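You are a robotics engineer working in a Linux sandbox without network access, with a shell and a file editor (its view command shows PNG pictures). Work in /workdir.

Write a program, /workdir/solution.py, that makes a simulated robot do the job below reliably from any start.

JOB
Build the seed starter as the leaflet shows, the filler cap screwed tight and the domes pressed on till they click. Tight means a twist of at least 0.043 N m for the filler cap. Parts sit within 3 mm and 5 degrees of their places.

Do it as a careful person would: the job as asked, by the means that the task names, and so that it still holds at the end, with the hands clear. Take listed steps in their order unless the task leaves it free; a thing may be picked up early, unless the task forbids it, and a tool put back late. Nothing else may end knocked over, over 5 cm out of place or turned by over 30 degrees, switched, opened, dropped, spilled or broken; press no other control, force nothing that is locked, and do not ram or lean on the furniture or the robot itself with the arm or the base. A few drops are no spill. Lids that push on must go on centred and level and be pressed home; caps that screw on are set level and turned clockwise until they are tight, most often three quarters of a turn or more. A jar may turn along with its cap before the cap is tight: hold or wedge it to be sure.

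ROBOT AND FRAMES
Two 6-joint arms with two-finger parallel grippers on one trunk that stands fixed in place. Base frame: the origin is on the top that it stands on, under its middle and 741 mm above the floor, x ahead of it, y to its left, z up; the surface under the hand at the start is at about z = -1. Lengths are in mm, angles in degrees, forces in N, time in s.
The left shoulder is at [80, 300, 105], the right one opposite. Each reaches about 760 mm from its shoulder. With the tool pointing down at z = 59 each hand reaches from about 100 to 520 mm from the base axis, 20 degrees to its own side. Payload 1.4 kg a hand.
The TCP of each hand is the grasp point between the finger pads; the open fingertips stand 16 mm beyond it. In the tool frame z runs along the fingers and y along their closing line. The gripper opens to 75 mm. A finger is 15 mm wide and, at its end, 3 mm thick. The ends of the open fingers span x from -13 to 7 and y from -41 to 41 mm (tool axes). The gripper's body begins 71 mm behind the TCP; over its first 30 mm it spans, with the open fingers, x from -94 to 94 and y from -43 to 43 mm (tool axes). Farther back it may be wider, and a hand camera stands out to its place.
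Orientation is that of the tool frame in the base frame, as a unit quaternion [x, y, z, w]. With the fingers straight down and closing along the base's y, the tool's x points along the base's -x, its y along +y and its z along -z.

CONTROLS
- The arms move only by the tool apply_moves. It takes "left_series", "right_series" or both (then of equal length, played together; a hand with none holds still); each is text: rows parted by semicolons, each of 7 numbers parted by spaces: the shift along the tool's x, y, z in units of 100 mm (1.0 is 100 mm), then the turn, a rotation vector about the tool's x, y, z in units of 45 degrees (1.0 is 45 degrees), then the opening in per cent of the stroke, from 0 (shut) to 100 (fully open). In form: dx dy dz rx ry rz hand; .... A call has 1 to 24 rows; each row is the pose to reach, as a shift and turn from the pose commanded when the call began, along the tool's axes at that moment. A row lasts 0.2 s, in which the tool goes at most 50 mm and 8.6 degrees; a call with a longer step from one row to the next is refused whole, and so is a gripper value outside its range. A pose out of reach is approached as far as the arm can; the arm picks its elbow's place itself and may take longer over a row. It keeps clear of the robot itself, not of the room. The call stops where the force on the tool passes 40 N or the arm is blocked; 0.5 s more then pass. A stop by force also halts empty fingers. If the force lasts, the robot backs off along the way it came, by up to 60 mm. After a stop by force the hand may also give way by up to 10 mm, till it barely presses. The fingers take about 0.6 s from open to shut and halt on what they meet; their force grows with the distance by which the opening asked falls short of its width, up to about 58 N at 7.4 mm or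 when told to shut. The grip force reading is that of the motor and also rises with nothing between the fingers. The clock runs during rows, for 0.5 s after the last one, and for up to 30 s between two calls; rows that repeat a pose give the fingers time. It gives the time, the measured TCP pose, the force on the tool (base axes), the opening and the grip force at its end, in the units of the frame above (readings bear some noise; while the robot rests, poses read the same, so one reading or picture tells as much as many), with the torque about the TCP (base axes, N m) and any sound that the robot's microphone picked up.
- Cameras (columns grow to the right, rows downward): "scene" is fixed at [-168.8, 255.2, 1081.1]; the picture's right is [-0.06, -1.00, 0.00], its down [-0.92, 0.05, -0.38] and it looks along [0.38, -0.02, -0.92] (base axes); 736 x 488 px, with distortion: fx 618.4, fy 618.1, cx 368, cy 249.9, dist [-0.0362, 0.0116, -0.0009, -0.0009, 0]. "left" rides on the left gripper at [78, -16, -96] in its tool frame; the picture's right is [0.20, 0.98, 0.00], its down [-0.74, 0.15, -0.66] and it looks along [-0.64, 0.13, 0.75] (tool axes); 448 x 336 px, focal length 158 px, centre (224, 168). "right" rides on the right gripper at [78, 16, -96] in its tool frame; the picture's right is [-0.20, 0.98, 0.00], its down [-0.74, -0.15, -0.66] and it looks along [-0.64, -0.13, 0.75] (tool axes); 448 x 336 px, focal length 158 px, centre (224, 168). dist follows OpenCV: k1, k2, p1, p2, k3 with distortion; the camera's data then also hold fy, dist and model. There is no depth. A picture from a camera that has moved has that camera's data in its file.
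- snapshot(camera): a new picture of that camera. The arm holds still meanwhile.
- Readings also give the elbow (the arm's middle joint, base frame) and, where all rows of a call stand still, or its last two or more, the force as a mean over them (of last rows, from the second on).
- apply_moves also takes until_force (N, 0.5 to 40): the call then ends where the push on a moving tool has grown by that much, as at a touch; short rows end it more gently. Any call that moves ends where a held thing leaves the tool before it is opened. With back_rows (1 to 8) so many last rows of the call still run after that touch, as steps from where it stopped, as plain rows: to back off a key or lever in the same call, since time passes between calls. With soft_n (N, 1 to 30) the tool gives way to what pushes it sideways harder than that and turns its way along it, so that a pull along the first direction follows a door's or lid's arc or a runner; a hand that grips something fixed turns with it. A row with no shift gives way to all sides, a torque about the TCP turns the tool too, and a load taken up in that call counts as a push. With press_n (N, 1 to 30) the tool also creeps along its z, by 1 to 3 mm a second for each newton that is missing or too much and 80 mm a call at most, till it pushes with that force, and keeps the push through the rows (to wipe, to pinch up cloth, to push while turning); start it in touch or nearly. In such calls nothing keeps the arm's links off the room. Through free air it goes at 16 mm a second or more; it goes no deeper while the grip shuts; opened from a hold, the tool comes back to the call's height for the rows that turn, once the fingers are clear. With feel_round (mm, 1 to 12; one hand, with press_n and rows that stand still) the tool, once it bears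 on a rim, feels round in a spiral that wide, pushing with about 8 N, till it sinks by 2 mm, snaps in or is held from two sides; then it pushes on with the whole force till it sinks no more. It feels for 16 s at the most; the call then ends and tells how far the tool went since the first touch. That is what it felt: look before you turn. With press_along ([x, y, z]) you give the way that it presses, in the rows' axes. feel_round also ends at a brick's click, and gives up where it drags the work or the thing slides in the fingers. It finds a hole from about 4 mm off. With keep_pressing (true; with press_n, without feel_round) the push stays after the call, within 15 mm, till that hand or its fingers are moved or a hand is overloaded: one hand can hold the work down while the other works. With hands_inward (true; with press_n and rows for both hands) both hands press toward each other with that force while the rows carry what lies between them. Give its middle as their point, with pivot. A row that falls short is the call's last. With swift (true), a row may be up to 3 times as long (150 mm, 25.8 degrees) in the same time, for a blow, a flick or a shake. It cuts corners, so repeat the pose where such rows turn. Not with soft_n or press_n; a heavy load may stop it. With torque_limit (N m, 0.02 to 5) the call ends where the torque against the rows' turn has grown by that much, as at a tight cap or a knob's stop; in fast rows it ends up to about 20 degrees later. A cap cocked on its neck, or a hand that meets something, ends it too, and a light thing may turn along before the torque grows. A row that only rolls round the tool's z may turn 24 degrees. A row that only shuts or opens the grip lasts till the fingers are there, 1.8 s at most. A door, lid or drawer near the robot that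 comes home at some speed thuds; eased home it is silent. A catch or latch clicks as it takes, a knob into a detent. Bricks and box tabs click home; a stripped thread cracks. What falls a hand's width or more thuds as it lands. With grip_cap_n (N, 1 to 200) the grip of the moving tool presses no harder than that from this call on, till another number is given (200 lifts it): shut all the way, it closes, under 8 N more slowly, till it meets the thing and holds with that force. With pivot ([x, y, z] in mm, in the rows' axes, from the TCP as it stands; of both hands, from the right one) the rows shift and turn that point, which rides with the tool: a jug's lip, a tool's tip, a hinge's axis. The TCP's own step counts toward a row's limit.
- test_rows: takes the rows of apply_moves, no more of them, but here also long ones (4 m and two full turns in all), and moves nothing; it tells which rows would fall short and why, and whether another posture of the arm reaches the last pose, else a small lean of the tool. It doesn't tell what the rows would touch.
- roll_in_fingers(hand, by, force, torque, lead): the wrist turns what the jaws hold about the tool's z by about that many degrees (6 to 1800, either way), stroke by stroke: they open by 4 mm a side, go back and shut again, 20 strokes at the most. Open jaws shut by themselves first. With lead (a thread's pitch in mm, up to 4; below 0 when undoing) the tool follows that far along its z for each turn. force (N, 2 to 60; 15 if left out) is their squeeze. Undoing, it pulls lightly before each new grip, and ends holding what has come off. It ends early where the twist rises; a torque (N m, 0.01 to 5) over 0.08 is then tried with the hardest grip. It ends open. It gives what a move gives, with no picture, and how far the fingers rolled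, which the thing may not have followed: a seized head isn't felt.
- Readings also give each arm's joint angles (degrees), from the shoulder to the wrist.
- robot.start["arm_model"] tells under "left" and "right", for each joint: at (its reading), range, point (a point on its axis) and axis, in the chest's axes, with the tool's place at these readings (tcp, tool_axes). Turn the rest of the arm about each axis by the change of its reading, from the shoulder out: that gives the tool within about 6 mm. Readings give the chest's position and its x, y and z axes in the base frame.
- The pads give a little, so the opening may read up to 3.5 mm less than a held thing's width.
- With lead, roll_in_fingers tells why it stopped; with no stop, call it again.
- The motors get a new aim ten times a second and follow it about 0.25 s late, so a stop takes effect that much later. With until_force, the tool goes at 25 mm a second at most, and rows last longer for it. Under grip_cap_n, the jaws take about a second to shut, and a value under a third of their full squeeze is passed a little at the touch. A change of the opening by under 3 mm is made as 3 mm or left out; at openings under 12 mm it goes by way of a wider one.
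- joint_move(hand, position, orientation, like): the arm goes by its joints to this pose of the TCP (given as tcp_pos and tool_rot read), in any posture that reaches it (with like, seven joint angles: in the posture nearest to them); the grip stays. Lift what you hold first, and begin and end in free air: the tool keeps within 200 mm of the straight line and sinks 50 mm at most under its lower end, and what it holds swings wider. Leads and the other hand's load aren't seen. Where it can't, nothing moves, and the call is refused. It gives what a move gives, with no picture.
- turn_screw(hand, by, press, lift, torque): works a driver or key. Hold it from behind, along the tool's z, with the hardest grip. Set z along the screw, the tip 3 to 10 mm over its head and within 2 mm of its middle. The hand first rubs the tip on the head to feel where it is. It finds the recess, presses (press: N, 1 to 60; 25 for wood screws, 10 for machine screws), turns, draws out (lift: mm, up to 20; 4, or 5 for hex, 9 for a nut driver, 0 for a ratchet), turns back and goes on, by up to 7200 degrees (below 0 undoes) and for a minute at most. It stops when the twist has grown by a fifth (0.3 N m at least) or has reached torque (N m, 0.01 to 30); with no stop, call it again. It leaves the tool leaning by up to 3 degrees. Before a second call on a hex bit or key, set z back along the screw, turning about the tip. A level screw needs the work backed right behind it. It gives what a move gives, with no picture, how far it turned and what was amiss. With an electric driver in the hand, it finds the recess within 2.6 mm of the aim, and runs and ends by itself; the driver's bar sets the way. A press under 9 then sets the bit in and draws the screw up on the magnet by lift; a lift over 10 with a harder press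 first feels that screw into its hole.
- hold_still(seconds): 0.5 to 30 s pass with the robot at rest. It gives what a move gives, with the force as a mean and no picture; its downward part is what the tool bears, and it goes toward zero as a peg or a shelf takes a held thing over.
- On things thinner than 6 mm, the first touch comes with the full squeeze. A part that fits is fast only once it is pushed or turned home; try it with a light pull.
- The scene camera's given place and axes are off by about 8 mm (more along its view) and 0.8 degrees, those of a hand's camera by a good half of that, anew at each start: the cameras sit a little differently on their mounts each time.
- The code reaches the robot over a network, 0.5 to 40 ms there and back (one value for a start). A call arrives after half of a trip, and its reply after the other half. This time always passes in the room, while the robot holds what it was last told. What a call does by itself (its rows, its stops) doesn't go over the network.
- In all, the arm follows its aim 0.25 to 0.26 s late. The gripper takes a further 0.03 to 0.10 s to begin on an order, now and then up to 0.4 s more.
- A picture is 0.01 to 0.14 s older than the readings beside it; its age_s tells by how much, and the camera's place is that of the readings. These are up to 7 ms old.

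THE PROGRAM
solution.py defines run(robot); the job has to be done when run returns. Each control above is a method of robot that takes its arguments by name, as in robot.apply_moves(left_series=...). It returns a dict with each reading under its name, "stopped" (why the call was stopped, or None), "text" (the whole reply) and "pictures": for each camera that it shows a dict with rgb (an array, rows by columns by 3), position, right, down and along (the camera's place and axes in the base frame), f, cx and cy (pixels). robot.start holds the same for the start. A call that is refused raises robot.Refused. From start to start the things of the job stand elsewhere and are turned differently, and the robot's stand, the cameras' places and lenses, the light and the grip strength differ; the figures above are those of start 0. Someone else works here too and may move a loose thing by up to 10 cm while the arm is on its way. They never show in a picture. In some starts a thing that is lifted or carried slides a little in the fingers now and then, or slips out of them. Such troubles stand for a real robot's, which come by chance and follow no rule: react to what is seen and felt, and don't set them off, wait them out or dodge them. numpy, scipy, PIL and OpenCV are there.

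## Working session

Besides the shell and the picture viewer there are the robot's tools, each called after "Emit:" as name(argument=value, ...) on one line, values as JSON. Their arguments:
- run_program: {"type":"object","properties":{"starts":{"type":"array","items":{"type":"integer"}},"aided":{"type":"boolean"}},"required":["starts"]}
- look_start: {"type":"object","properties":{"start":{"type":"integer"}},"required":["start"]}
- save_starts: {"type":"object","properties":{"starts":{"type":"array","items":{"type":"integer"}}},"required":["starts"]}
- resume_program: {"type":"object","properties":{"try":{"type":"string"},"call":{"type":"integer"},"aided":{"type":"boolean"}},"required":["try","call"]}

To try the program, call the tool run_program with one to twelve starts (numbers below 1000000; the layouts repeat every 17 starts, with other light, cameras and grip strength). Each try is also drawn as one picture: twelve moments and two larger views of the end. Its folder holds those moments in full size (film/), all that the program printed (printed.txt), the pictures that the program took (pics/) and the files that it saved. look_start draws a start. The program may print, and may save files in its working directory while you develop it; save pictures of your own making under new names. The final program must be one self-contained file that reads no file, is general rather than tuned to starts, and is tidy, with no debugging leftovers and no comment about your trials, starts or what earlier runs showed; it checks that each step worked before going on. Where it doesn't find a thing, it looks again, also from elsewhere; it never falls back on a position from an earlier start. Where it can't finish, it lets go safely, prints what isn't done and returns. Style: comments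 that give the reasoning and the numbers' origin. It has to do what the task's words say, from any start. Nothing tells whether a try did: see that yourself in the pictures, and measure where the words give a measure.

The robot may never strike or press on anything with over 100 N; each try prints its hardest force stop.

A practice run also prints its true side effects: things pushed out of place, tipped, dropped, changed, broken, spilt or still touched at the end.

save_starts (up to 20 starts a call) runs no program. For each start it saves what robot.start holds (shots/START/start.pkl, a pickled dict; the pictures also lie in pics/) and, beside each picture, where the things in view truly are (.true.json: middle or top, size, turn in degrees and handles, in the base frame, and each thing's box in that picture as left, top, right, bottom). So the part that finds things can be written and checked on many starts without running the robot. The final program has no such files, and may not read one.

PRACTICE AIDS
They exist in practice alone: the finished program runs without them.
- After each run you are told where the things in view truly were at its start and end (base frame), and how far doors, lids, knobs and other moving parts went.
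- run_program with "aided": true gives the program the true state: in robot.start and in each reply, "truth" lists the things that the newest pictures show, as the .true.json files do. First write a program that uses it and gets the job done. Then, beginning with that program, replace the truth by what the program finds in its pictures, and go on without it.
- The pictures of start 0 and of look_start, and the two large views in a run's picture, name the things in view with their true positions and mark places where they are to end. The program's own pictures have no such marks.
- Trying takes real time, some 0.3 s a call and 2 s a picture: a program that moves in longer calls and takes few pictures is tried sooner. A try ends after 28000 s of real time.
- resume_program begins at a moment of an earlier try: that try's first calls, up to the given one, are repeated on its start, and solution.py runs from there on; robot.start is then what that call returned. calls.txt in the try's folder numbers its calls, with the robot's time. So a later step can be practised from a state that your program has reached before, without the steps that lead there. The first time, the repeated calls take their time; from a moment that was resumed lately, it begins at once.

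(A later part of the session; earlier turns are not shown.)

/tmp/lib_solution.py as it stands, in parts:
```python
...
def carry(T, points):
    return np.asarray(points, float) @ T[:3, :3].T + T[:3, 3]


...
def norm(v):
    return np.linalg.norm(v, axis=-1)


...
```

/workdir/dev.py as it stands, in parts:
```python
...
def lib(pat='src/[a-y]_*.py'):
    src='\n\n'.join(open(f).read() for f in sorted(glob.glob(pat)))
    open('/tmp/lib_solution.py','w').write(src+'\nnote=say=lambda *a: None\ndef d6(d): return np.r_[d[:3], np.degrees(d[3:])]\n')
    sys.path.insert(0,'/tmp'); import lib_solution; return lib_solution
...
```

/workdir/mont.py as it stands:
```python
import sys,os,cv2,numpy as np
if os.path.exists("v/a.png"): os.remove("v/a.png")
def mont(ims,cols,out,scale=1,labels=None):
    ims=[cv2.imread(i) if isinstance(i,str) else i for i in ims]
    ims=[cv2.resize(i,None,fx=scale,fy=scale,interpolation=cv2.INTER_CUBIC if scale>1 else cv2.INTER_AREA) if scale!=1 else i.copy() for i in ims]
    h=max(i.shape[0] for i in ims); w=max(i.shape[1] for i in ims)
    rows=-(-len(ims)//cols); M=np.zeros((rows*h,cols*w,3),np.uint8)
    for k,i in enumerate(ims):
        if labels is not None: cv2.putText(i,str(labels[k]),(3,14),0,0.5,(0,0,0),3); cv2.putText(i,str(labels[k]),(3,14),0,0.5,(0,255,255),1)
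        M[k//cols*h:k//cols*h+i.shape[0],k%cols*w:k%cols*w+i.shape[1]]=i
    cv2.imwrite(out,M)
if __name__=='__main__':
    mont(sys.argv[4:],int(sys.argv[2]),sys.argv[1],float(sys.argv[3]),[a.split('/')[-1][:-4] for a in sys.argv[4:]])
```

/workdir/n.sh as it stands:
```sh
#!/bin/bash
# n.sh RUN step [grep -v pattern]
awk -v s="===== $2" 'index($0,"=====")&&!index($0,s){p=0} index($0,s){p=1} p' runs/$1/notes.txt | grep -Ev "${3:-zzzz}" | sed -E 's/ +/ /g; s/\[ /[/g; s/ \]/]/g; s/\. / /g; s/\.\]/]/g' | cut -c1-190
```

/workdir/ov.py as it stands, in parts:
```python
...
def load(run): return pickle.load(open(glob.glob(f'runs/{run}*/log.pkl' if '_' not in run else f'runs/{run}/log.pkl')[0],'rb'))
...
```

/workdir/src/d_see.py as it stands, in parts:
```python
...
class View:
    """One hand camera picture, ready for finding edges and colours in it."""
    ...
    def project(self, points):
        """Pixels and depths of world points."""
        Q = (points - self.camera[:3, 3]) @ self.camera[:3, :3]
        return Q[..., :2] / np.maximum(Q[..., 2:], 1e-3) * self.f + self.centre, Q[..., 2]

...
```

Emit:
run_program(starts=[22,24,25,26,27,28], aided=true)

```text
start 22: the program ran to its end; ended at 88 s after 47 calls; force stops 0; side effects: ss tank is still touched; picture: runs/021_start22/film.png
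truly, at the start (base frame, mm): mini pump middle [147.0, 551.0, 38.0], turned -85.0 degrees; pod deck middle [173.0, 371.0, 23.0], turned -85.0 degrees; yellow pod basket middle [177.0, 194.0, 36.0], turned -85.0 degrees; peat pellet middle [267.0, 202.0, 35.0], turned -85.0 degrees; purple pod basket middle [182.0, 131.0, 36.0], turned -85.0 degrees; peat pellet middle [273.0, 139.0, 35.0], turned -85.0 degrees; orange pod basket middle [188.0, 69.0, 36.0], turned -85.0 degrees; peat pellet middle [278.0, 76.0, 35.0], turned -85.0 degrees; lamp mast middle [337.0, 567.0, 103.0], turned -85.0 degrees; lamp head middle [234.0, 648.0, 21.0], turned -175.0 degrees; pod dome middle [358.0, 209.0, 22.0], turned -85.0 degrees; pod dome middle [363.0, 147.0, 22.0], turned -85.0 degrees; pod dome middle [368.0, 84.0, 22.0], turned -85.0 degrees; planter tank middle [321.0, 384.0, 43.0], turned -85.0 degrees; seed starter leaflet middle [521.0, 427.0, 132.0], turned -85.0 degrees; potting board middle [257.0, 378.0, 23.0], turned -85.0 degrees
truly, at the end (base frame, mm): mini pump middle [317.0, 299.0, 44.0], turned -87.0 degrees; pod deck middle [173.0, 371.0, 23.0], turned -85.0 degrees; yellow pod basket middle [177.0, 194.0, 36.0], turned -85.0 degrees; peat pellet middle [267.0, 202.0, 35.0], turned -85.0 degrees; purple pod basket middle [182.0, 131.0, 36.0], turned -85.0 degrees; peat pellet middle [273.0, 139.0, 35.0], turned -85.0 degrees; orange pod basket middle [188.0, 69.0, 36.0], turned -85.0 degrees; peat pellet middle [278.0, 76.0, 35.0], turned -85.0 degrees; lamp mast middle [337.0, 567.0, 103.0], turned -85.0 degrees; lamp head middle [234.0, 648.0, 21.0], turned -175.0 degrees; filler cap middle [232.0, 558.0, 15.0], turned -85.0 degrees; pod dome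 middle [358.0, 209.0, 22.0], turned -85.0 degrees; pod dome middle [363.0, 147.0, 22.0], turned -85.0 degrees; pod dome middle [368.0, 84.0, 22.0], turned -85.0 degrees; potting board middle [257.0, 378.0, 23.0], turned -85.0 degrees; planter tank middle [321.0, 384.0, 43.0], turned -85.0 degrees
[39] pump True 65.24 0.56 0.63
[47] Traceback (most recent call last): | line 1694, in run | line 1596, in run | line 1573, in fit | line 1359, in take | line 1340, in shut_on | <run_path>.Trouble: the fingers have closed to 0 mm, not 23 mm | 
47 calls 17 pics 106 s cpu 12

start 24: the program ran to its end; ended at 82 s after 45 calls; force stops 0; side effects: none; picture: runs/021_start24/film.png
truly, at the start (base frame, mm): mini pump middle [173.0, 574.0, 40.0], turned -89.0 degrees; pod deck middle [189.0, 385.0, 24.0], turned -89.0 degrees; yellow pod basket middle [181.0, 201.0, 38.0], turned -89.0 degrees; peat pellet middle [275.0, 203.0, 37.0], turned -89.0 degrees; purple pod basket middle [182.0, 136.0, 38.0], turned -89.0 degrees; peat pellet middle [277.0, 138.0, 37.0], turned -89.0 degrees; orange pod basket middle [184.0, 70.0, 38.0], turned -89.0 degrees; peat pellet middle [278.0, 72.0, 37.0], turned -89.0 degrees; lamp mast middle [372.0, 578.0, 108.0], turned -89.0 degrees; lamp head middle [271.0, 669.0, 22.0], turned -179.0 degrees; pod dome middle [370.0, 205.0, 24.0], turned -89.0 degrees; pod dome middle [371.0, 140.0, 24.0], turned -89.0 degrees; pod dome middle [373.0, 74.0, 24.0], turned -89.0 degrees; planter tank middle [343.0, 389.0, 46.0], turned -89.0 degrees; potting board middle [277.0, 387.0, 25.0], turned -89.0 degrees; seed starter leaflet middle [546.0, 409.0, 132.0], turned -87.0 degrees
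truly, at the end (base frame, mm): mini pump middle [333.0, 301.0, 46.0], turned -91.0 degrees; pod deck middle [209.0, 425.0, 24.0], turned -89.0 degrees; yellow pod basket middle [181.0, 201.0, 38.0], turned -89.0 degrees; peat pellet middle [275.0, 203.0, 37.0], turned -89.0 degrees; purple pod basket middle [182.0, 136.0, 38.0], turned -89.0 degrees; peat pellet middle [277.0, 138.0, 37.0], turned -89.0 degrees; orange pod basket middle [184.0, 70.0, 38.0], turned -89.0 degrees; peat pellet middle [278.0, 72.0, 37.0], turned -89.0 degrees; lamp mast middle [372.0, 578.0, 108.0], turned -89.0 degrees; lamp head middle [271.0, 669.0, 22.0], turned -179.0 degrees; filler cap middle [263.0, 576.0, 16.0], turned -89.0 degrees; pod dome middle [370.0, 205.0, 24.0], turned -89.0 degrees; pod dome middle [371.0, 140.0, 24.0], turned -89.0 degrees; pod dome middle [373.0, 74.0, 24.0], turned -89.0 degrees; potting board middle [277.0, 387.0, 25.0], turned -89.0 degrees; planter tank middle [343.0, 389.0, 46.0], turned -89.0 degrees
[43] pump True 77.52 0.63 0.80
[45] Traceback (most recent call last): | line 1694, in run | line 1596, in run | line 1573, in fit | line 1352, in take | line 1334, in look_at | <run_path>.Trouble: the deck is not where it was | 
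45 calls 16 pics 95 s cpu 11

start 25: the program ran to its end; ended at 751 s after 413 calls; force stops 0; side effects: none; picture: runs/021_start25/film.png
truly, at the start (base frame, mm): mini pump middle [210.0, 519.0, 35.0], turned -94.0 degrees; pod deck middle [207.0, 332.0, 19.0], turned -94.0 degrees; yellow pod basket middle [181.0, 152.0, 32.0], turned -94.0 degrees; peat pellet middle [274.0, 144.0, 32.0], turned -94.0 degrees; purple pod basket middle [176.0, 87.0, 32.0], turned -94.0 degrees; peat pellet middle [269.0, 80.0, 32.0], turned -94.0 degrees; orange pod basket middle [171.0, 22.0, 32.0], turned -94.0 degrees; peat pellet middle [264.0, 15.0, 32.0], turned -94.0 degrees; lamp mast middle [405.0, 503.0, 102.0], turned -94.0 degrees; lamp head middle [315.0, 602.0, 17.0], turned 176.0 degrees; filler cap middle [298.0, 512.0, 11.0], turned -94.0 degrees; pod dome middle [367.0, 137.0, 19.0], turned -94.0 degrees; pod dome middle [362.0, 73.0, 19.0], turned -94.0 degrees; pod dome middle [357.0, 8.0, 19.0], turned -94.0 degrees; planter tank middle [358.0, 320.0, 40.0], turned -94.0 degrees; guest tray leaflet middle [520.0, -245.0, 127.0], turned -94.0 degrees
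truly, at the end (base frame, mm): pod deck middle [347.0, 321.0, 86.0], turned -95.0 degrees; yellow pod basket middle [353.0, 407.0, 70.0], turned -34.0 degrees; peat pellet middle [352.0, 406.0, 75.0], turned -49.0 degrees; purple pod basket middle [349.0, 346.0, 70.0], turned 10.0 degrees; peat pellet middle [348.0, 346.0, 75.0], turned -28.0 degrees; orange pod basket middle [343.0, 286.0, 70.0], turned 10.0 degrees; peat pellet middle [342.0, 286.0, 75.0], turned -47.0 degrees; lamp mast middle [411.0, 315.0, 131.0], turned -95.0 degrees; lamp head middle [371.0, 319.0, 218.0], turned -95.0 degrees; filler cap middle [339.0, 228.0, 97.0], turned -39.0 degrees; pod dome middle [353.0, 407.0, 106.0], turned 56.0 degrees; pod dome middle [349.0, 346.0, 106.0], turned 55.0 degrees; pod dome middle [343.0, 286.0, 106.0], turned -125.0 degrees; guest tray leaflet middle [520.0, -245.0, 127.0], turned -94.0 degrees; linen napkin middle [273.0, -196.0, 11.0], its own corners [[296.0, -184.0, -5.0], [305.0, -282.0, -3.0], [326.0, -278.0, 15.0], [296.0, -65.0, -5.0]], 28% lying open; planter tank middle [358.0, 320.0, 40.0], turned -95.0 degrees
[41] pump True 78.70 0.74 0.91
[65] deck True 536.60 0.86 0.76
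[146] cap True 54.01 0.91 0.98
[167] yellow basket True 144.93 0.85 0.90
[189] purple basket True 144.52 0.87 0.98
[211] orange basket True 144.30 0.88 0.96
[232] pellet 1 True 44.49 0.78 0.73
[252] pellet 2 True 44.38 0.81 0.83
[272] pellet 3 True 44.47 0.76 0.77
[297] dome 1 True 54.07 0.82 0.75
[322] dome 2 True 54.00 0.84 0.78
[343] dome 3 True 53.11 0.88 0.73
[371] mast True 59.78 0.81 0.50
[413] lamp True 326.98 0.63 0.63
413 calls 127 pics 1049 s cpu 84

start 26: the program ran to its end; ended at 88 s after 48 calls; force stops 0; side effects: ss tank is still touched; picture: runs/021_start26/film.png
truly, at the start (base frame, mm): mini pump middle [192.0, 511.0, 35.0], turned -89.0 degrees; pod deck middle [205.0, 334.0, 20.0], turned -89.0 degrees; yellow pod basket middle [196.0, 162.0, 33.0], turned -89.0 degrees; peat pellet middle [285.0, 163.0, 33.0], turned -89.0 degrees; purple pod basket middle [197.0, 100.0, 33.0], turned -89.0 degrees; peat pellet middle [286.0, 101.0, 33.0], turned -89.0 degrees; orange pod basket middle [198.0, 39.0, 33.0], turned -89.0 degrees; peat pellet middle [287.0, 40.0, 33.0], turned -89.0 degrees; lamp mast middle [378.0, 513.0, 99.0], turned -89.0 degrees; lamp head middle [284.0, 599.0, 19.0], turned -179.0 degrees; pod dome middle [373.0, 164.0, 20.0], turned -89.0 degrees; pod dome middle [374.0, 103.0, 20.0], turned -89.0 degrees; pod dome middle [375.0, 41.0, 20.0], turned -89.0 degrees; planter tank middle [349.0, 336.0, 40.0], turned -89.0 degrees; seed starter leaflet middle [547.0, 344.0, 130.0], turned -88.0 degrees; potting board middle [287.0, 335.0, 21.0], turned -89.0 degrees
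truly, at the end (base frame, mm): mini pump middle [339.0, 254.0, 41.0], turned -90.0 degrees; pod deck middle [205.0, 334.0, 20.0], turned -89.0 degrees; yellow pod basket middle [196.0, 162.0, 33.0], turned -89.0 degrees; peat pellet middle [285.0, 163.0, 33.0], turned -89.0 degrees; purple pod basket middle [197.0, 100.0, 33.0], turned -89.0 degrees; peat pellet middle [286.0, 101.0, 33.0], turned -89.0 degrees; orange pod basket middle [198.0, 39.0, 33.0], turned -89.0 degrees; peat pellet middle [287.0, 40.0, 33.0], turned -89.0 degrees; lamp mast middle [378.0, 513.0, 99.0], turned -89.0 degrees; lamp head middle [284.0, 599.0, 19.0], turned -179.0 degrees; filler cap middle [275.0, 512.0, 12.0], turned -89.0 degrees; pod dome middle [373.0, 164.0, 20.0], turned -89.0 degrees; pod dome middle [374.0, 103.0, 20.0], turned -89.0 degrees; pod dome middle [375.0, 41.0, 20.0], turned -89.0 degrees; potting board middle [287.0, 335.0, 21.0], turned -89.0 degrees; planter tank middle [349.0, 336.0, 40.0], turned -89.0 degrees
[41] pump True 78.51 0.68 0.84
[48] Traceback (most recent call last): | line 1694, in run | line 1596, in run | line 1573, in fit | line 1359, in take | line 1340, in shut_on | <run_path>.Trouble: the fingers have closed to 0 mm, not 22 mm | 
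48 calls 17 pics 104 s cpu 11

start 27: the program ran to its end; ended at 89 s after 50 calls; force stops 0; side effects: ss tank is still touched; picture: runs/021_start27/film.png
truly, at the start (base frame, mm): pod deck middle [198.0, 333.0, 16.0], turned -90.0 degrees; yellow pod basket middle [186.0, 161.0, 28.0], turned -90.0 degrees; peat pellet middle [275.0, 160.0, 28.0], turned -90.0 degrees; purple pod basket middle [186.0, 99.0, 28.0], turned -90.0 degrees; peat pellet middle [275.0, 99.0, 28.0], turned -90.0 degrees; orange pod basket middle [186.0, 38.0, 28.0], turned -90.0 degrees; peat pellet middle [274.0, 37.0, 28.0], turned -90.0 degrees; lamp mast middle [375.0, 510.0, 94.0], turned -90.0 degrees; lamp head middle [282.0, 597.0, 14.0], turned 180.0 degrees; filler cap middle [272.0, 510.0, 8.0], turned -90.0 degrees; pod dome middle [364.0, 160.0, 15.0], turned -90.0 degrees; pod dome middle [363.0, 98.0, 15.0], turned -90.0 degrees; pod dome middle [363.0, 37.0, 15.0], turned -90.0 degrees; planter tank middle [343.0, 333.0, 36.0], turned -90.0 degrees; seed starter leaflet middle [546.0, 336.0, 125.0], turned -90.0 degrees; guest tray leaflet middle [546.0, -219.0, 125.0], turned -90.0 degrees
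truly, at the end (base frame, mm): mini pump middle [331.0, 251.0, 36.0], turned -91.0 degrees; pod deck middle [198.0, 333.0, 16.0], turned -90.0 degrees; yellow pod basket middle [186.0, 161.0, 28.0], turned -90.0 degrees; peat pellet middle [275.0, 160.0, 28.0], turned -90.0 degrees; purple pod basket middle [186.0, 99.0, 28.0], turned -90.0 degrees; peat pellet middle [275.0, 99.0, 28.0], turned -90.0 degrees; orange pod basket middle [186.0, 38.0, 28.0], turned -90.0 degrees; peat pellet middle [274.0, 37.0, 28.0], turned -90.0 degrees; lamp mast middle [375.0, 510.0, 94.0], turned -90.0 degrees; lamp head middle [282.0, 597.0, 14.0], turned 180.0 degrees; filler cap middle [272.0, 510.0, 8.0], turned -90.0 degrees; pod dome middle [364.0, 160.0, 15.0], turned -90.0 degrees; pod dome middle [363.0, 98.0, 15.0], turned -90.0 degrees; pod dome middle [363.0, 37.0, 15.0], turned -90.0 degrees; potting board middle [281.0, 333.0, 16.0], turned -90.0 degrees; planter tank middle [343.0, 333.0, 36.0], turned -90.0 degrees
[43] pump True 76.90 0.69 0.91
[50] Traceback (most recent call last): | line 1694, in run | line 1596, in run | line 1573, in fit | line 1359, in take | line 1340, in shut_on | <run_path>.Trouble: the fingers have closed to 0 mm, not 23 mm | 
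50 calls 17 pics 97 s cpu 11

start 28: the program ran to its end; ended at 771 s after 440 calls; force stops 0; side effects: none; picture: runs/021_start28/film.png
truly, at the start (base frame, mm): mini pump middle [166.0, 590.0, 35.0], turned -84.0 degrees; pod deck middle [198.0, 406.0, 19.0], turned -84.0 degrees; yellow pod basket middle [206.0, 225.0, 32.0], turned -84.0 degrees; peat pellet middle [298.0, 235.0, 32.0], turned -84.0 degrees; purple pod basket middle [213.0, 161.0, 32.0], turned -84.0 degrees; peat pellet middle [305.0, 171.0, 32.0], turned -84.0 degrees; orange pod basket middle [220.0, 97.0, 32.0], turned -84.0 degrees; peat pellet middle [312.0, 107.0, 32.0], turned -84.0 degrees; lamp mast middle [361.0, 611.0, 101.0], turned -84.0 degrees; lamp head middle [254.0, 691.0, 17.0], turned -174.0 degrees; filler cap middle [254.0, 599.0, 11.0], turned -84.0 degrees; pod dome middle [391.0, 245.0, 19.0], turned -84.0 degrees; pod dome middle [397.0, 181.0, 19.0], turned -84.0 degrees; pod dome middle [404.0, 116.0, 19.0], turned -84.0 degrees; planter tank middle [348.0, 422.0, 40.0], turned -84.0 degrees; potting board middle [284.0, 415.0, 20.0], turned -84.0 degrees
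truly, at the end (base frame, mm): pod deck middle [337.0, 421.0, 86.0], turned -84.0 degrees; yellow pod basket middle [327.0, 506.0, 70.0], turned -99.0 degrees; peat pellet middle [327.0, 505.0, 75.0], turned -21.0 degrees; purple pod basket middle [335.0, 445.0, 70.0], turned 6.0 degrees; peat pellet middle [336.0, 445.0, 75.0], turned -25.0 degrees; orange pod basket middle [339.0, 386.0, 70.0], turned 22.0 degrees; peat pellet middle [339.0, 385.0, 75.0], turned -23.0 degrees; lamp mast middle [402.0, 428.0, 131.0], turned -84.0 degrees; lamp head middle [215.0, 634.0, 17.0], turned -170.0 degrees; filler cap middle [346.0, 328.0, 97.0], turned -100.0 degrees; pod dome middle [327.0, 506.0, 106.0], turned 48.0 degrees; pod dome middle [335.0, 445.0, 106.0], turned 37.0 degrees; pod dome middle [339.0, 386.0, 106.0], turned 7.0 degrees; linen napkin middle [360.0, -101.0, 11.0], its own corners [[380.0, -84.0, -5.0], [407.0, -179.0, -2.0], [427.0, -172.0, 16.0], [359.0, 33.0, -5.0]], 28% lying open; guest tray leaflet middle [610.0, -103.0, 127.0], turned -84.0 degrees; blue shorts middle [150.0, 1000.0, 21.0], its own corners (two of the hem, then the upper outer ends) [[71.0, 1019.0, -4.0], [246.0, 1046.0, -4.0], [140.0, 994.0, 16.0], [127.0, 1022.0, 23.0]], the middle of its top edge [75.0, 1032.0, 19.0], 21% lying open
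[38] pump True 69.40 0.71 0.61
[71] deck True 543.16 0.85 0.81
[210] cap True 56.50 0.88 0.99
[232] yellow basket True 150.37 0.82 0.91
[254] purple basket True 151.01 0.82 0.97
[275] orange basket True 150.34 0.84 0.96
[295] pellet 1 True 46.59 0.78 0.77
[315] pellet 2 True 46.86 0.81 0.83
[335] pellet 3 True 46.18 0.72 0.85
[359] dome 1 True 57.20 0.79 0.85
[383] dome 2 True 55.74 0.86 0.90
[408] dome 3 True 56.32 0.89 0.79
[438] mast True 63.01 0.80 0.50
[440] Traceback (most recent call last): | line 1694, in run | line 1596, in run | line 1570, in fit | line 1557, in turn_round | line 1352, in take | line 1334, in look_at | <run_path>.Trouble: the lamp is not where it was | 
440 calls 131 pics 1072 s cpu 87
```

```bash
cd /workdir && for s in 22 26 27 25 28; do echo == $s; ./n.sh 021_start$s deck realign | head -9; done; ./n.sh 021_start28 cap 'look#|settle|realign' | sed -E 's/^\[[0-9]+\] //' | head -60
```

```text
== 22
[39] ===== deck call 39
[39] grip 34.90 [-38.7 -5.7 134.6 58.9 95.2 -33]
[41] look#16 0.85 | err [-0.2 -1.2 -0.8] true 173 371 23 tilt 0 yaw -85
[43] look#17 0.85 | err [-0.3 -1.3 -0.8] true 173 371 23 tilt 0 yaw -85
[44] settle True 1 [-2.2 0.6 -1.1 -0 0.3 0] -> [0.1 0.8 0 0.5 -0.3 -0.2]
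[46] settle False 1 [-1.9 -0.9 -12.6 -0.1 0.5 -0.1] -> [-2.3 -1 -11.9 -0.2 1 -0.1]
[47] Traceback (most recent call last): | line 1694, in run | line 1596, in run | line 1573, in fit | line 1359, in take | line 1340, in shut_on | <run_path>.Trouble: the fingers have closed
== 26
[41] ===== deck call 41
[41] grip 31.95 [-23.6 -4 133.2 59 93.3 -22.9]
[43] look#16 0.85 | err [-0.7 0.8 -0.4] true 205 334 20 tilt 0 yaw -89
[45] look#17 0.85 | err [-0.8 0.8 -0.4] true 205 334 20 tilt 0 yaw -89
[45] settle True 0 [-1.1 -0 -0.3 -0 0.2 0.1] -> [-1.1 -0 -0.3 -0 0.2 0.1]
[47] settle False 1 [-1.8 0 -11.6 -0.2 0.4 0.3] -> [-2.2 0 -10.8 -0.1 0.8 0.3]
[48] Traceback (most recent call last): | line 1694, in run | line 1596, in run | line 1573, in fit | line 1359, in take | line 1340, in shut_on | <run_path>.Trouble: the fingers have closed
== 27
[43] ===== deck call 43
[43] grip 32.92 [-22.3 -0.9 132.4 57 93.4 -22.6]
[45] look#16 0.87 | err [-0.1 1.2 -0.4] true 198 333 16 tilt 0 yaw -90
[47] look#17 0.87 | err [-0.3 1.1 -0.5] true 198 333 16 tilt 0 yaw -90
[47] settle True 0 [-0.3 -0.1 0.1 -0.1 0.1 0.1] -> [-0.3 -0.1 0.1 -0.1 0.1 0.1]
[49] settle False 1 [0.1 -0 -12.4 -0.1 -0.3 0] -> [-0.4 0.4 -11.5 0 0.3 -0]
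[50] Traceback (most recent call last): | line 1694, in run | line 1596, in run | line 1573, in fit | line 1359, in take | line 1340, in shut_on | <run_path>.Trouble: the fingers have closed
== 25
[41] ===== deck call 41
[41] grip 36.53 [-22.8 -6.2 134.3 52.9 90.5 -27]
[43] look#16 0.81 | err [-1.3 -1.1 -0.3] true 207 332 19 tilt 0 yaw -94
[45] look#17 0.79 | err [-1.3 -1.1 -0.3] true 207 332 19 tilt 0 yaw -94
[45] settle True 0 [0.2 0.3 -0 -0.1 -0.2 -0.3] -> [0.2 0.3 -0 -0.1 -0.2 -0.3]
[46] settle True 0 [0.3 0.6 -1.1 0.2 -0.2 0.1] -> [0.3 0.6 -1.1 0.2 -0.2 0.1]
[49] look#18 0.78 deck:447/0.81/0.75 | err [-1.1 -0.9 -0.1] true 209 332 42 tilt 1 yaw -94
[49] in hand [-0.1 0.5 0.8 -0.2 -0.1 -0.1] 21.80
[52] look#19 0.81 deck:447/0.76/0.77 | err [-0.5 -0.1 -0.1] true 351 322 114 tilt 0 yaw -94
== 28
[38] ===== deck call 38
[38] grip 37.74 [-44.6 -4.6 131.7 53.4 91.1 -38.9]
[40] look#16 0.80 | err [-1.4 0.5 -0.2] true 198 406 19 tilt 0 yaw -84
[42] look#17 0.78 | err [-1.5 0.5 -0.2] true 198 406 19 tilt 0 yaw -84
[42] settle True 0 [0.4 0 -0.9 -0.1 -0.2 -0.1] -> [0.4 0 -0.9 -0.1 -0.2 -0.1]
[43] settle True 0 [-0.3 0.2 -0.4 0.1 0 -0] -> [-0.3 0.2 -0.4 0.1 0 -0]
[46] look#18 0.77 deck:437/0.80/0.80 | err [-1.4 0.7 -0.5] true 199 406 43 tilt 0 yaw -84
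[46] in hand [-0 0.1 0.2 -0.1 -0.1 0] 21.60
[49] look#19 0.79 deck:436/0.78/0.81 | err [-0.3 0 -0.5] true 340 421 112 tilt 0 yaw -84
===== cap call 71
grip 41.85 [-59.1 29.3 90.8 60.1 91.2 6.7]
in hand [0.7 -0.2 0.4 0.3 -0.3 -0.3] 33.50
probe -2.35 [-2.9 -0.7 4.2]
probe -1.81 [-1.8 -2.3 2.6]
probe -1.06 [-4.3 0.3 0.1]
probe -2.64 [-3.8 -0.6 1.9]
probe -2.39 [-4.2 -1.6 -1]
probe -4.49 [-2.2 1.3 -0.3]
lowered -6.01 [-1.8 0.6 3.4]
turn -34.50 [-0.7 1.7 22.6] [3.7 -0.5 4.3] [5 7 7] 33.10
turn -65.61 [-0.5 -0.1 22.3] [3.1 0.1 3.8] [-5 -1 5] 33.10
cap [94.2 -0.2 24.9] False
turn 19.58 [-2.8 0.3 16.2] [-3.5 0.1 -0.2] [19 7 6] 33.50
turn -10.60 [-1.2 0.6 16.3] [3.6 1 3.5] [0 1 7] 33.50
turn -41.19 [-1 -0 16.1] [4.8 1.4 4.5] [-3 18 8] 33.50
turn -72.98 [-1.3 -0.9 15.7] [4.5 0.4 3.4] [2 11 9] 33.50
cap [94.4 0.1 24.9] False
turn 21.31 [-3 0.5 15.7] [-4.8 -0.2 0.3] [2 -5 6] 33.50
turn -8.89 [-2.6 0.8 15.1] [2.8 0.1 1.6] [10 0 3] 33.50
turn -39.53 [-2.5 0.3 15] [4.2 0.3 2.5] [7 3 8] 33.50
turn -71.10 [-2.4 0.7 14.8] [4.6 0.4 2.4] [2 6 4] 33.50
cap [95 0.1 22.9] False
turn 20.19 [-2.3 -0.1 16.7] [-3.8 -0.5 -0.7] [17 3 6] 33.10
turn -9.80 [-1.4 0.4 16.5] [5 -1.1 2.2] [15 9 6] 33.10
turn -40.30 [-1.2 0.2 16.3] [5.4 -0.5 2.9] [7 13 4] 33.10
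turn -71.84 [-1.9 0.3 15.9] [2.5 0.1 3.1] [2 -1 6] 33.10
cap [95.1 -0 21.7] False
turn 18.81 [-2.7 0.5 16.1] [-4.9 0 0.1] [7 -4 9] 33.50
turn -11.30 [-1.6 0.5 16.3] [4.5 1.2 2.5] [10 6 7] 33.50
turn -41.50 [-1.3 -0.1 15.9] [3.2 1.8 2.5] [-1 -8 5] 33.50
turn -73.21 [-1.7 -0.5 15.4] [3.1 0.8 2.2] [6 -8 6] 33.50
cap [95.1 0.1 20.9] False
turn 18.79 [-3.3 -0.2 15.3] [-5 -1.3 -0.2] [9 -9 8] 32.80
turn -9.89 [-2.8 0.4 15.4] [4.5 0.9 1.5] [8 4 32] 33.10
cap [95.4 0.1 18.7] True
cap True 56.50 0.88 0.99
```

View /workdir/runs/021_start26/film.png

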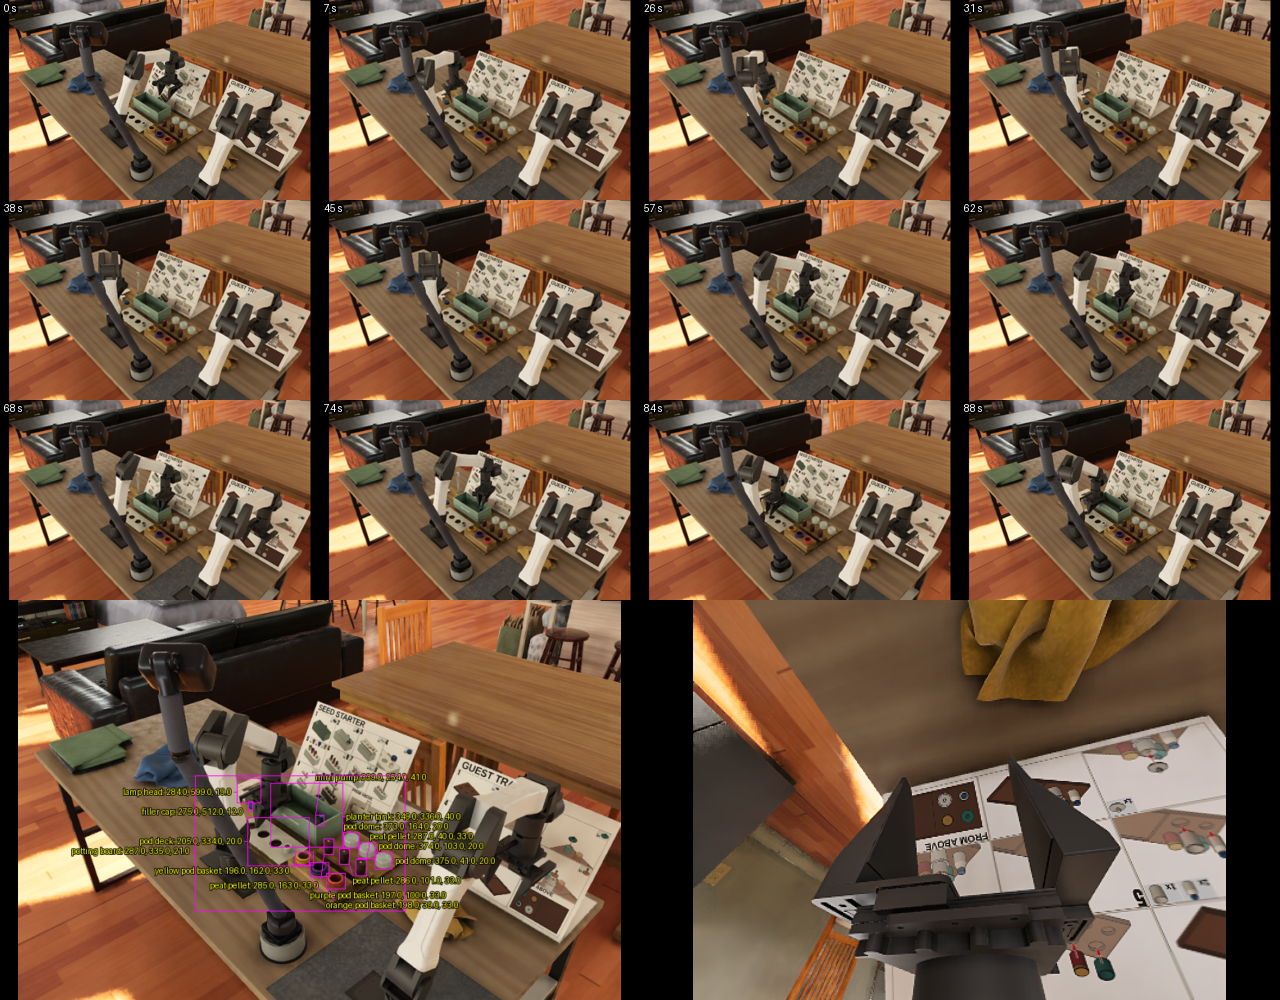

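```bash
cd /workdir && ./n.sh 021_start28 cap 'realign' | head -30;  ./n.sh 021_start25 cap 'look#|settle|realign|turn'; python ov.py 021_start28 16 17 25 26 -z 1.5 -k 2
```

```text
[71] ===== cap call 71
[71] grip 41.85 [-59.1 29.3 90.8 60.1 91.2 6.7]
[73] look#24 0.86 | err [-0.2 1 -0.3] true 254 599 11 tilt 0 yaw -84
[75] look#25 0.87 | err [-0.5 0.9 -0.3] true 254 599 11 tilt 0 yaw -84
[75] settle True 0 [-1.2 0.3 -1.5 0.5 0.1 0.1] -> [-1.2 0.3 -1.5 0.5 0.1 0.1]
[76] settle True 0 [-0.9 0.3 -0.5 0.2 0.3 0.3] -> [-0.9 0.3 -0.5 0.2 0.3 0.3]
[79] look#26 0.89 cap:39/0.82/0.97 | err [-0.5 1 -0.6] true 254 600 38 tilt 0 yaw -84
[79] in hand [0.7 -0.2 0.4 0.3 -0.3 -0.3] 33.50
[81] look#27 0.87 cap:39/0.91/0.98 | err [-1 -0.2 -0] true 343 326 131 tilt 1 yaw -140
[83] look#28 0.87 cap:39/0.92/0.97 | err [-1.2 -0.5 0.4] true 348 328 115 tilt 1 yaw -139
[88] settle True 5 [-1.1 1.3 -6.8 0.4 -0.1 0.1] -> [-0.1 -0.5 -8.6 -0 0.3 0.9]
[89] look#29 0.87 cap:39/0.92/0.98 | err [-0.5 -0.8 0.2] true 346 330 117 tilt 1 yaw -140
[92] settle True 3 [0.2 -0.5 -8.5 -0 0.1 0.9] -> [-0 -0 -7.9 -0 0.1 0.1]
[94] look#30 0.88 cap:39/0.95/0.97 | err [-0.5 -0.4 -0.6] true 347 329 107 tilt 1 yaw -139
[94] probe -2.35 [-2.9 -0.7 4.2]
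[97] look#31 0.86 cap:39/0.93/0.98 | err [-0.6 -0.4 -0.8] true 348 329 116 tilt 1 yaw -139
[100] settle True 3 [-1.7 0.1 -6.4 0.1 0.1 -0.1] -> [-0.4 -0.2 -7.2 -0.1 0.4 0.3]
[101] look#32 0.87 cap:39/0.93/0.98 | err [-1.1 -0.9 -0.2] true 347 330 116 tilt 1 yaw -140
[101] settle True 0 [-0.3 -0.4 -6.9 -0.1 0.2 0.3] -> [-0.3 -0.4 -6.9 -0.1 0.2 0.3]
[103] look#33 0.88 cap:39/0.96/0.99 | err [-0.8 -1 -0.9] true 345 330 108 tilt 2 yaw -139
[103] probe -1.81 [-1.8 -2.3 2.6]
[106] look#34 0.86 cap:39/0.90/0.99 | err [-0.7 -0.3 0.1] true 347 329 117 tilt 5 yaw -139
[106] settle True 0 [0.1 -0 -8.1 0 0.2 0.3] -> [0.1 -0 -8.1 0 0.2 0.3]
[107] look#35 0.86 cap:39/0.90/0.99 | err [-0.7 -0.3 0.2] true 347 329 117 tilt 5 yaw -139
[107] settle True 0 [0 -0 -8.2 -0 0.2 0.3] -> [0 -0 -8.2 -0 0.2 0.3]
[109] look#36 0.88 cap:39/0.94/0.97 | err [-0.4 -0.9 -1.1] true 350 330 109 tilt 1 yaw -139
[109] probe -1.06 [-4.3 0.3 0.1]
[112] look#37 0.87 cap:39/0.93/0.98 | err [-0.7 -0.6 -1.1] true 346 329 117 tilt 1 yaw -139
[115] settle True 3 [-0.6 0.1 -6.9 -0 -0.1 -0.1] -> [0.1 0.2 -8 -0.1 0.6 0]
[116] look#38 0.86 cap:39/0.93/0.98 | err [-0.7 -0.6 -1.1] true 345 329 118 tilt 2 yaw -139
[65] ===== cap call 65
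[65] grip 40.86 [-41.1 25.3 98.5 56.9 90.7 -0.2]
[73] in hand [1.1 -1 -2.5 2.5 2.2 -0.2] 33.00
[81] probe -1.28 [-2.4 -0.5 3.1]
[90] probe -4.27 [-3.6 0.1 -1.6]
[91] lowered -7.73 [-4.9 -0.3 0.1]
[96] cap [94.2 -0.3 25.2] False
[108] cap [94.6 -0.3 24.4] False
[120] cap [94.9 -0.2 23] False
[132] cap [95.1 -0.1 21.6] False
[144] cap [95.3 -0.1 20] True
[146] cap True 54.01 0.91 0.98
```

View /workdir/v/a.png

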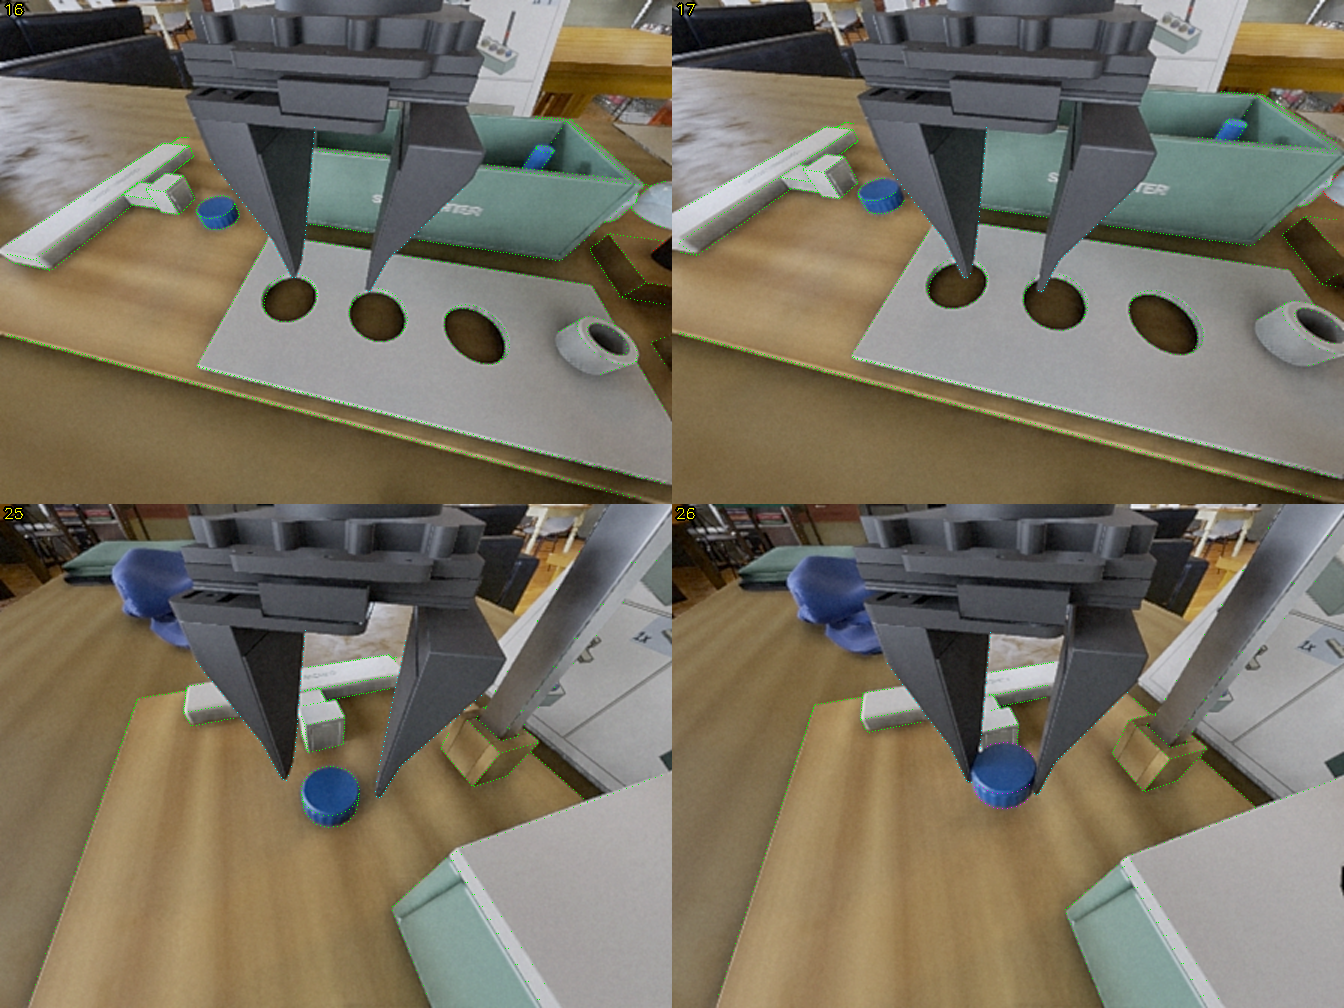

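```bash
cd /workdir && cat > zm.py <<'EOF'
"""zm.py RUN part x,y,z half zoom n n n: zoom on a point of a part"""
from dev import *
from ov import load
S=lib('src/[a-f]_*.py')
run,part,p,half,z=sys.argv[1:6]; half=int(half); z=int(z); p=np.array(eval(p),float)
V=[x for x in load(run)[1] if x['name']=='snapshot']; ims=[]; ns=list(map(int,sys.argv[6:]))
for n in ns:
    x=V[n-1]; v=S.View(x['o']['pictures']['left']); v.camera=x['camera']
    c=np.round(v.project(S.carry(x['poses'][part],p*x['scale']))[0]).astype(int)
    pad=cv2.copyMakeBorder(v.rgb[:,:,::-1],400,400,400,400,cv2.BORDER_CONSTANT)
    im=cv2.resize(pad[400+c[1]-half:400+c[1]+half,400+c[0]-half:400+c[0]+half],None,fx=z,fy=z,interpolation=cv2.INTER_CUBIC)
    for q,s in zip((x['px']-c+half+.5)*z-.5,x['state']):
        if abs(q).max()<3000: cv2.circle(im,tuple(np.round(q).astype(int).tolist()),1,[(0,0,255),(0,255,0),(255,0,255),(255,255,0)][s],-1)
    ims.append(np.ascontiguousarray(im[::-1,::-1]))
mont(ims,min(len(ims),1400//(2*half*z)),'v/a.png',1,ns)
EOF
python zm.py 021_start28 deck 94,0,25 28 6 17 18 21 23 27 28 30 33
```

```text
(no output)
```

View /workdir/v/a.png

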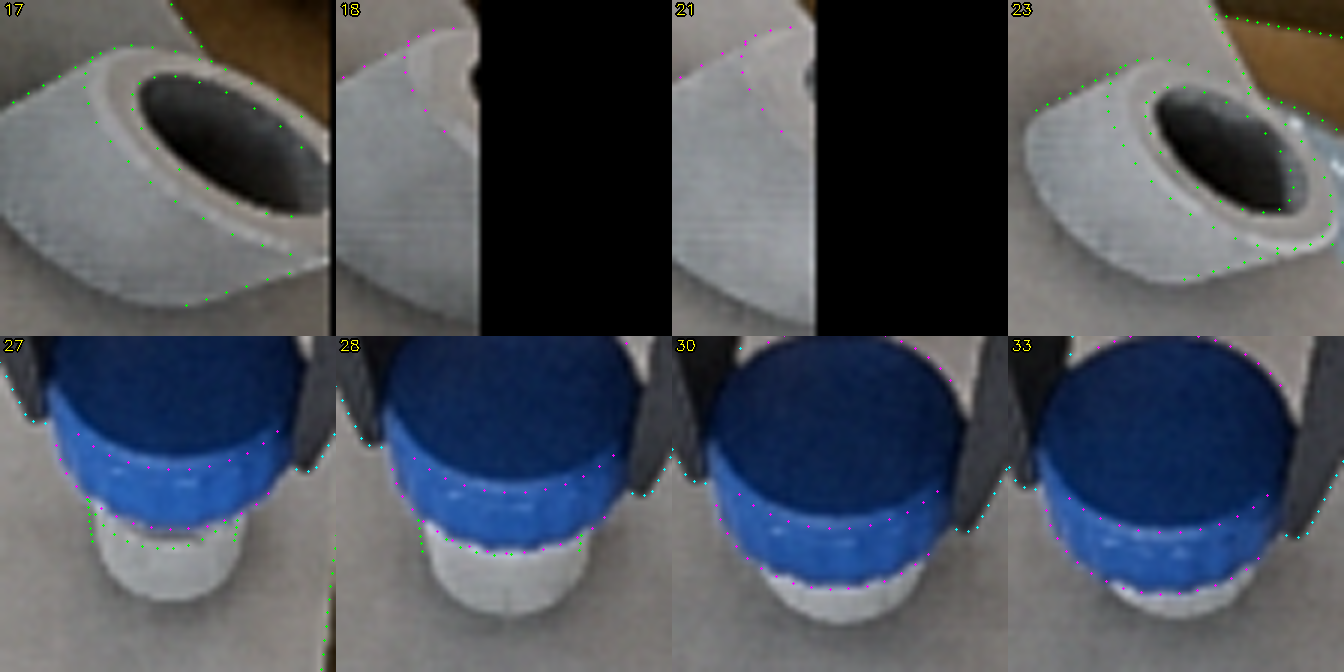

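```bash
cd /workdir && cat > mv.py <<'EOF'
"""mv.py RUN...: moves of things that were not the focus, from the truth of aided runs"""
import sys,numpy as np
from ov import load
for run in sys.argv[1:]:
    start,L=load(run); last={}; n=0
    for i,x in enumerate(L):
        n+=x['name']=='snapshot'
        tr=x['o'].get('truth')
        if not tr: continue
        tr=tr['things'] if isinstance(tr,dict) else tr
        for t in tr:
            if 'centre' not in t or t['name'] in('peat pellet','pod dome'): continue
            c=np.array(t['centre']); p=last.get(t['name']); tcp=np.array(x['o']['left_tcp_pos'])
            if p and np.linalg.norm(c-p[0])>6 and abs(c[2]-p[0][2])<1 and c[2]<50: print(run,t['name'],p[1:],'->',(i+1,n,tcp),c-p[0],t['yaw'])
            last[t['name']]=(c,i+1,n,tcp)
    print(run,[k for k in L[5]['o']][-6:],sum('truth' in x['o'] for x in L),len(L))
EOF
python mv.py 021_start24 021_start28 021_start25 019_start4 019_start18; python ov.py 021_start24 15 16 -z 1; cp v/a.png v/b.png; python ov.py 021_start28 130 131; python -c "
import cv2,numpy as np; cv2.imwrite('v/a.png',np.vstack([cv2.imread('v/b.png'),cv2.imread('v/a.png')]))"
```

```text
Traceback (most recent call last):
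  File "/workdir/mv.py", line 13, in <module>
    c=np.array(t['centre']); p=last.get(t['name']); tcp=np.array(x['o']['left_tcp_pos'])
                                                                 ~~~~~~^^^^^^^^^^^^^^^^
KeyError: 'left_tcp_pos'
```

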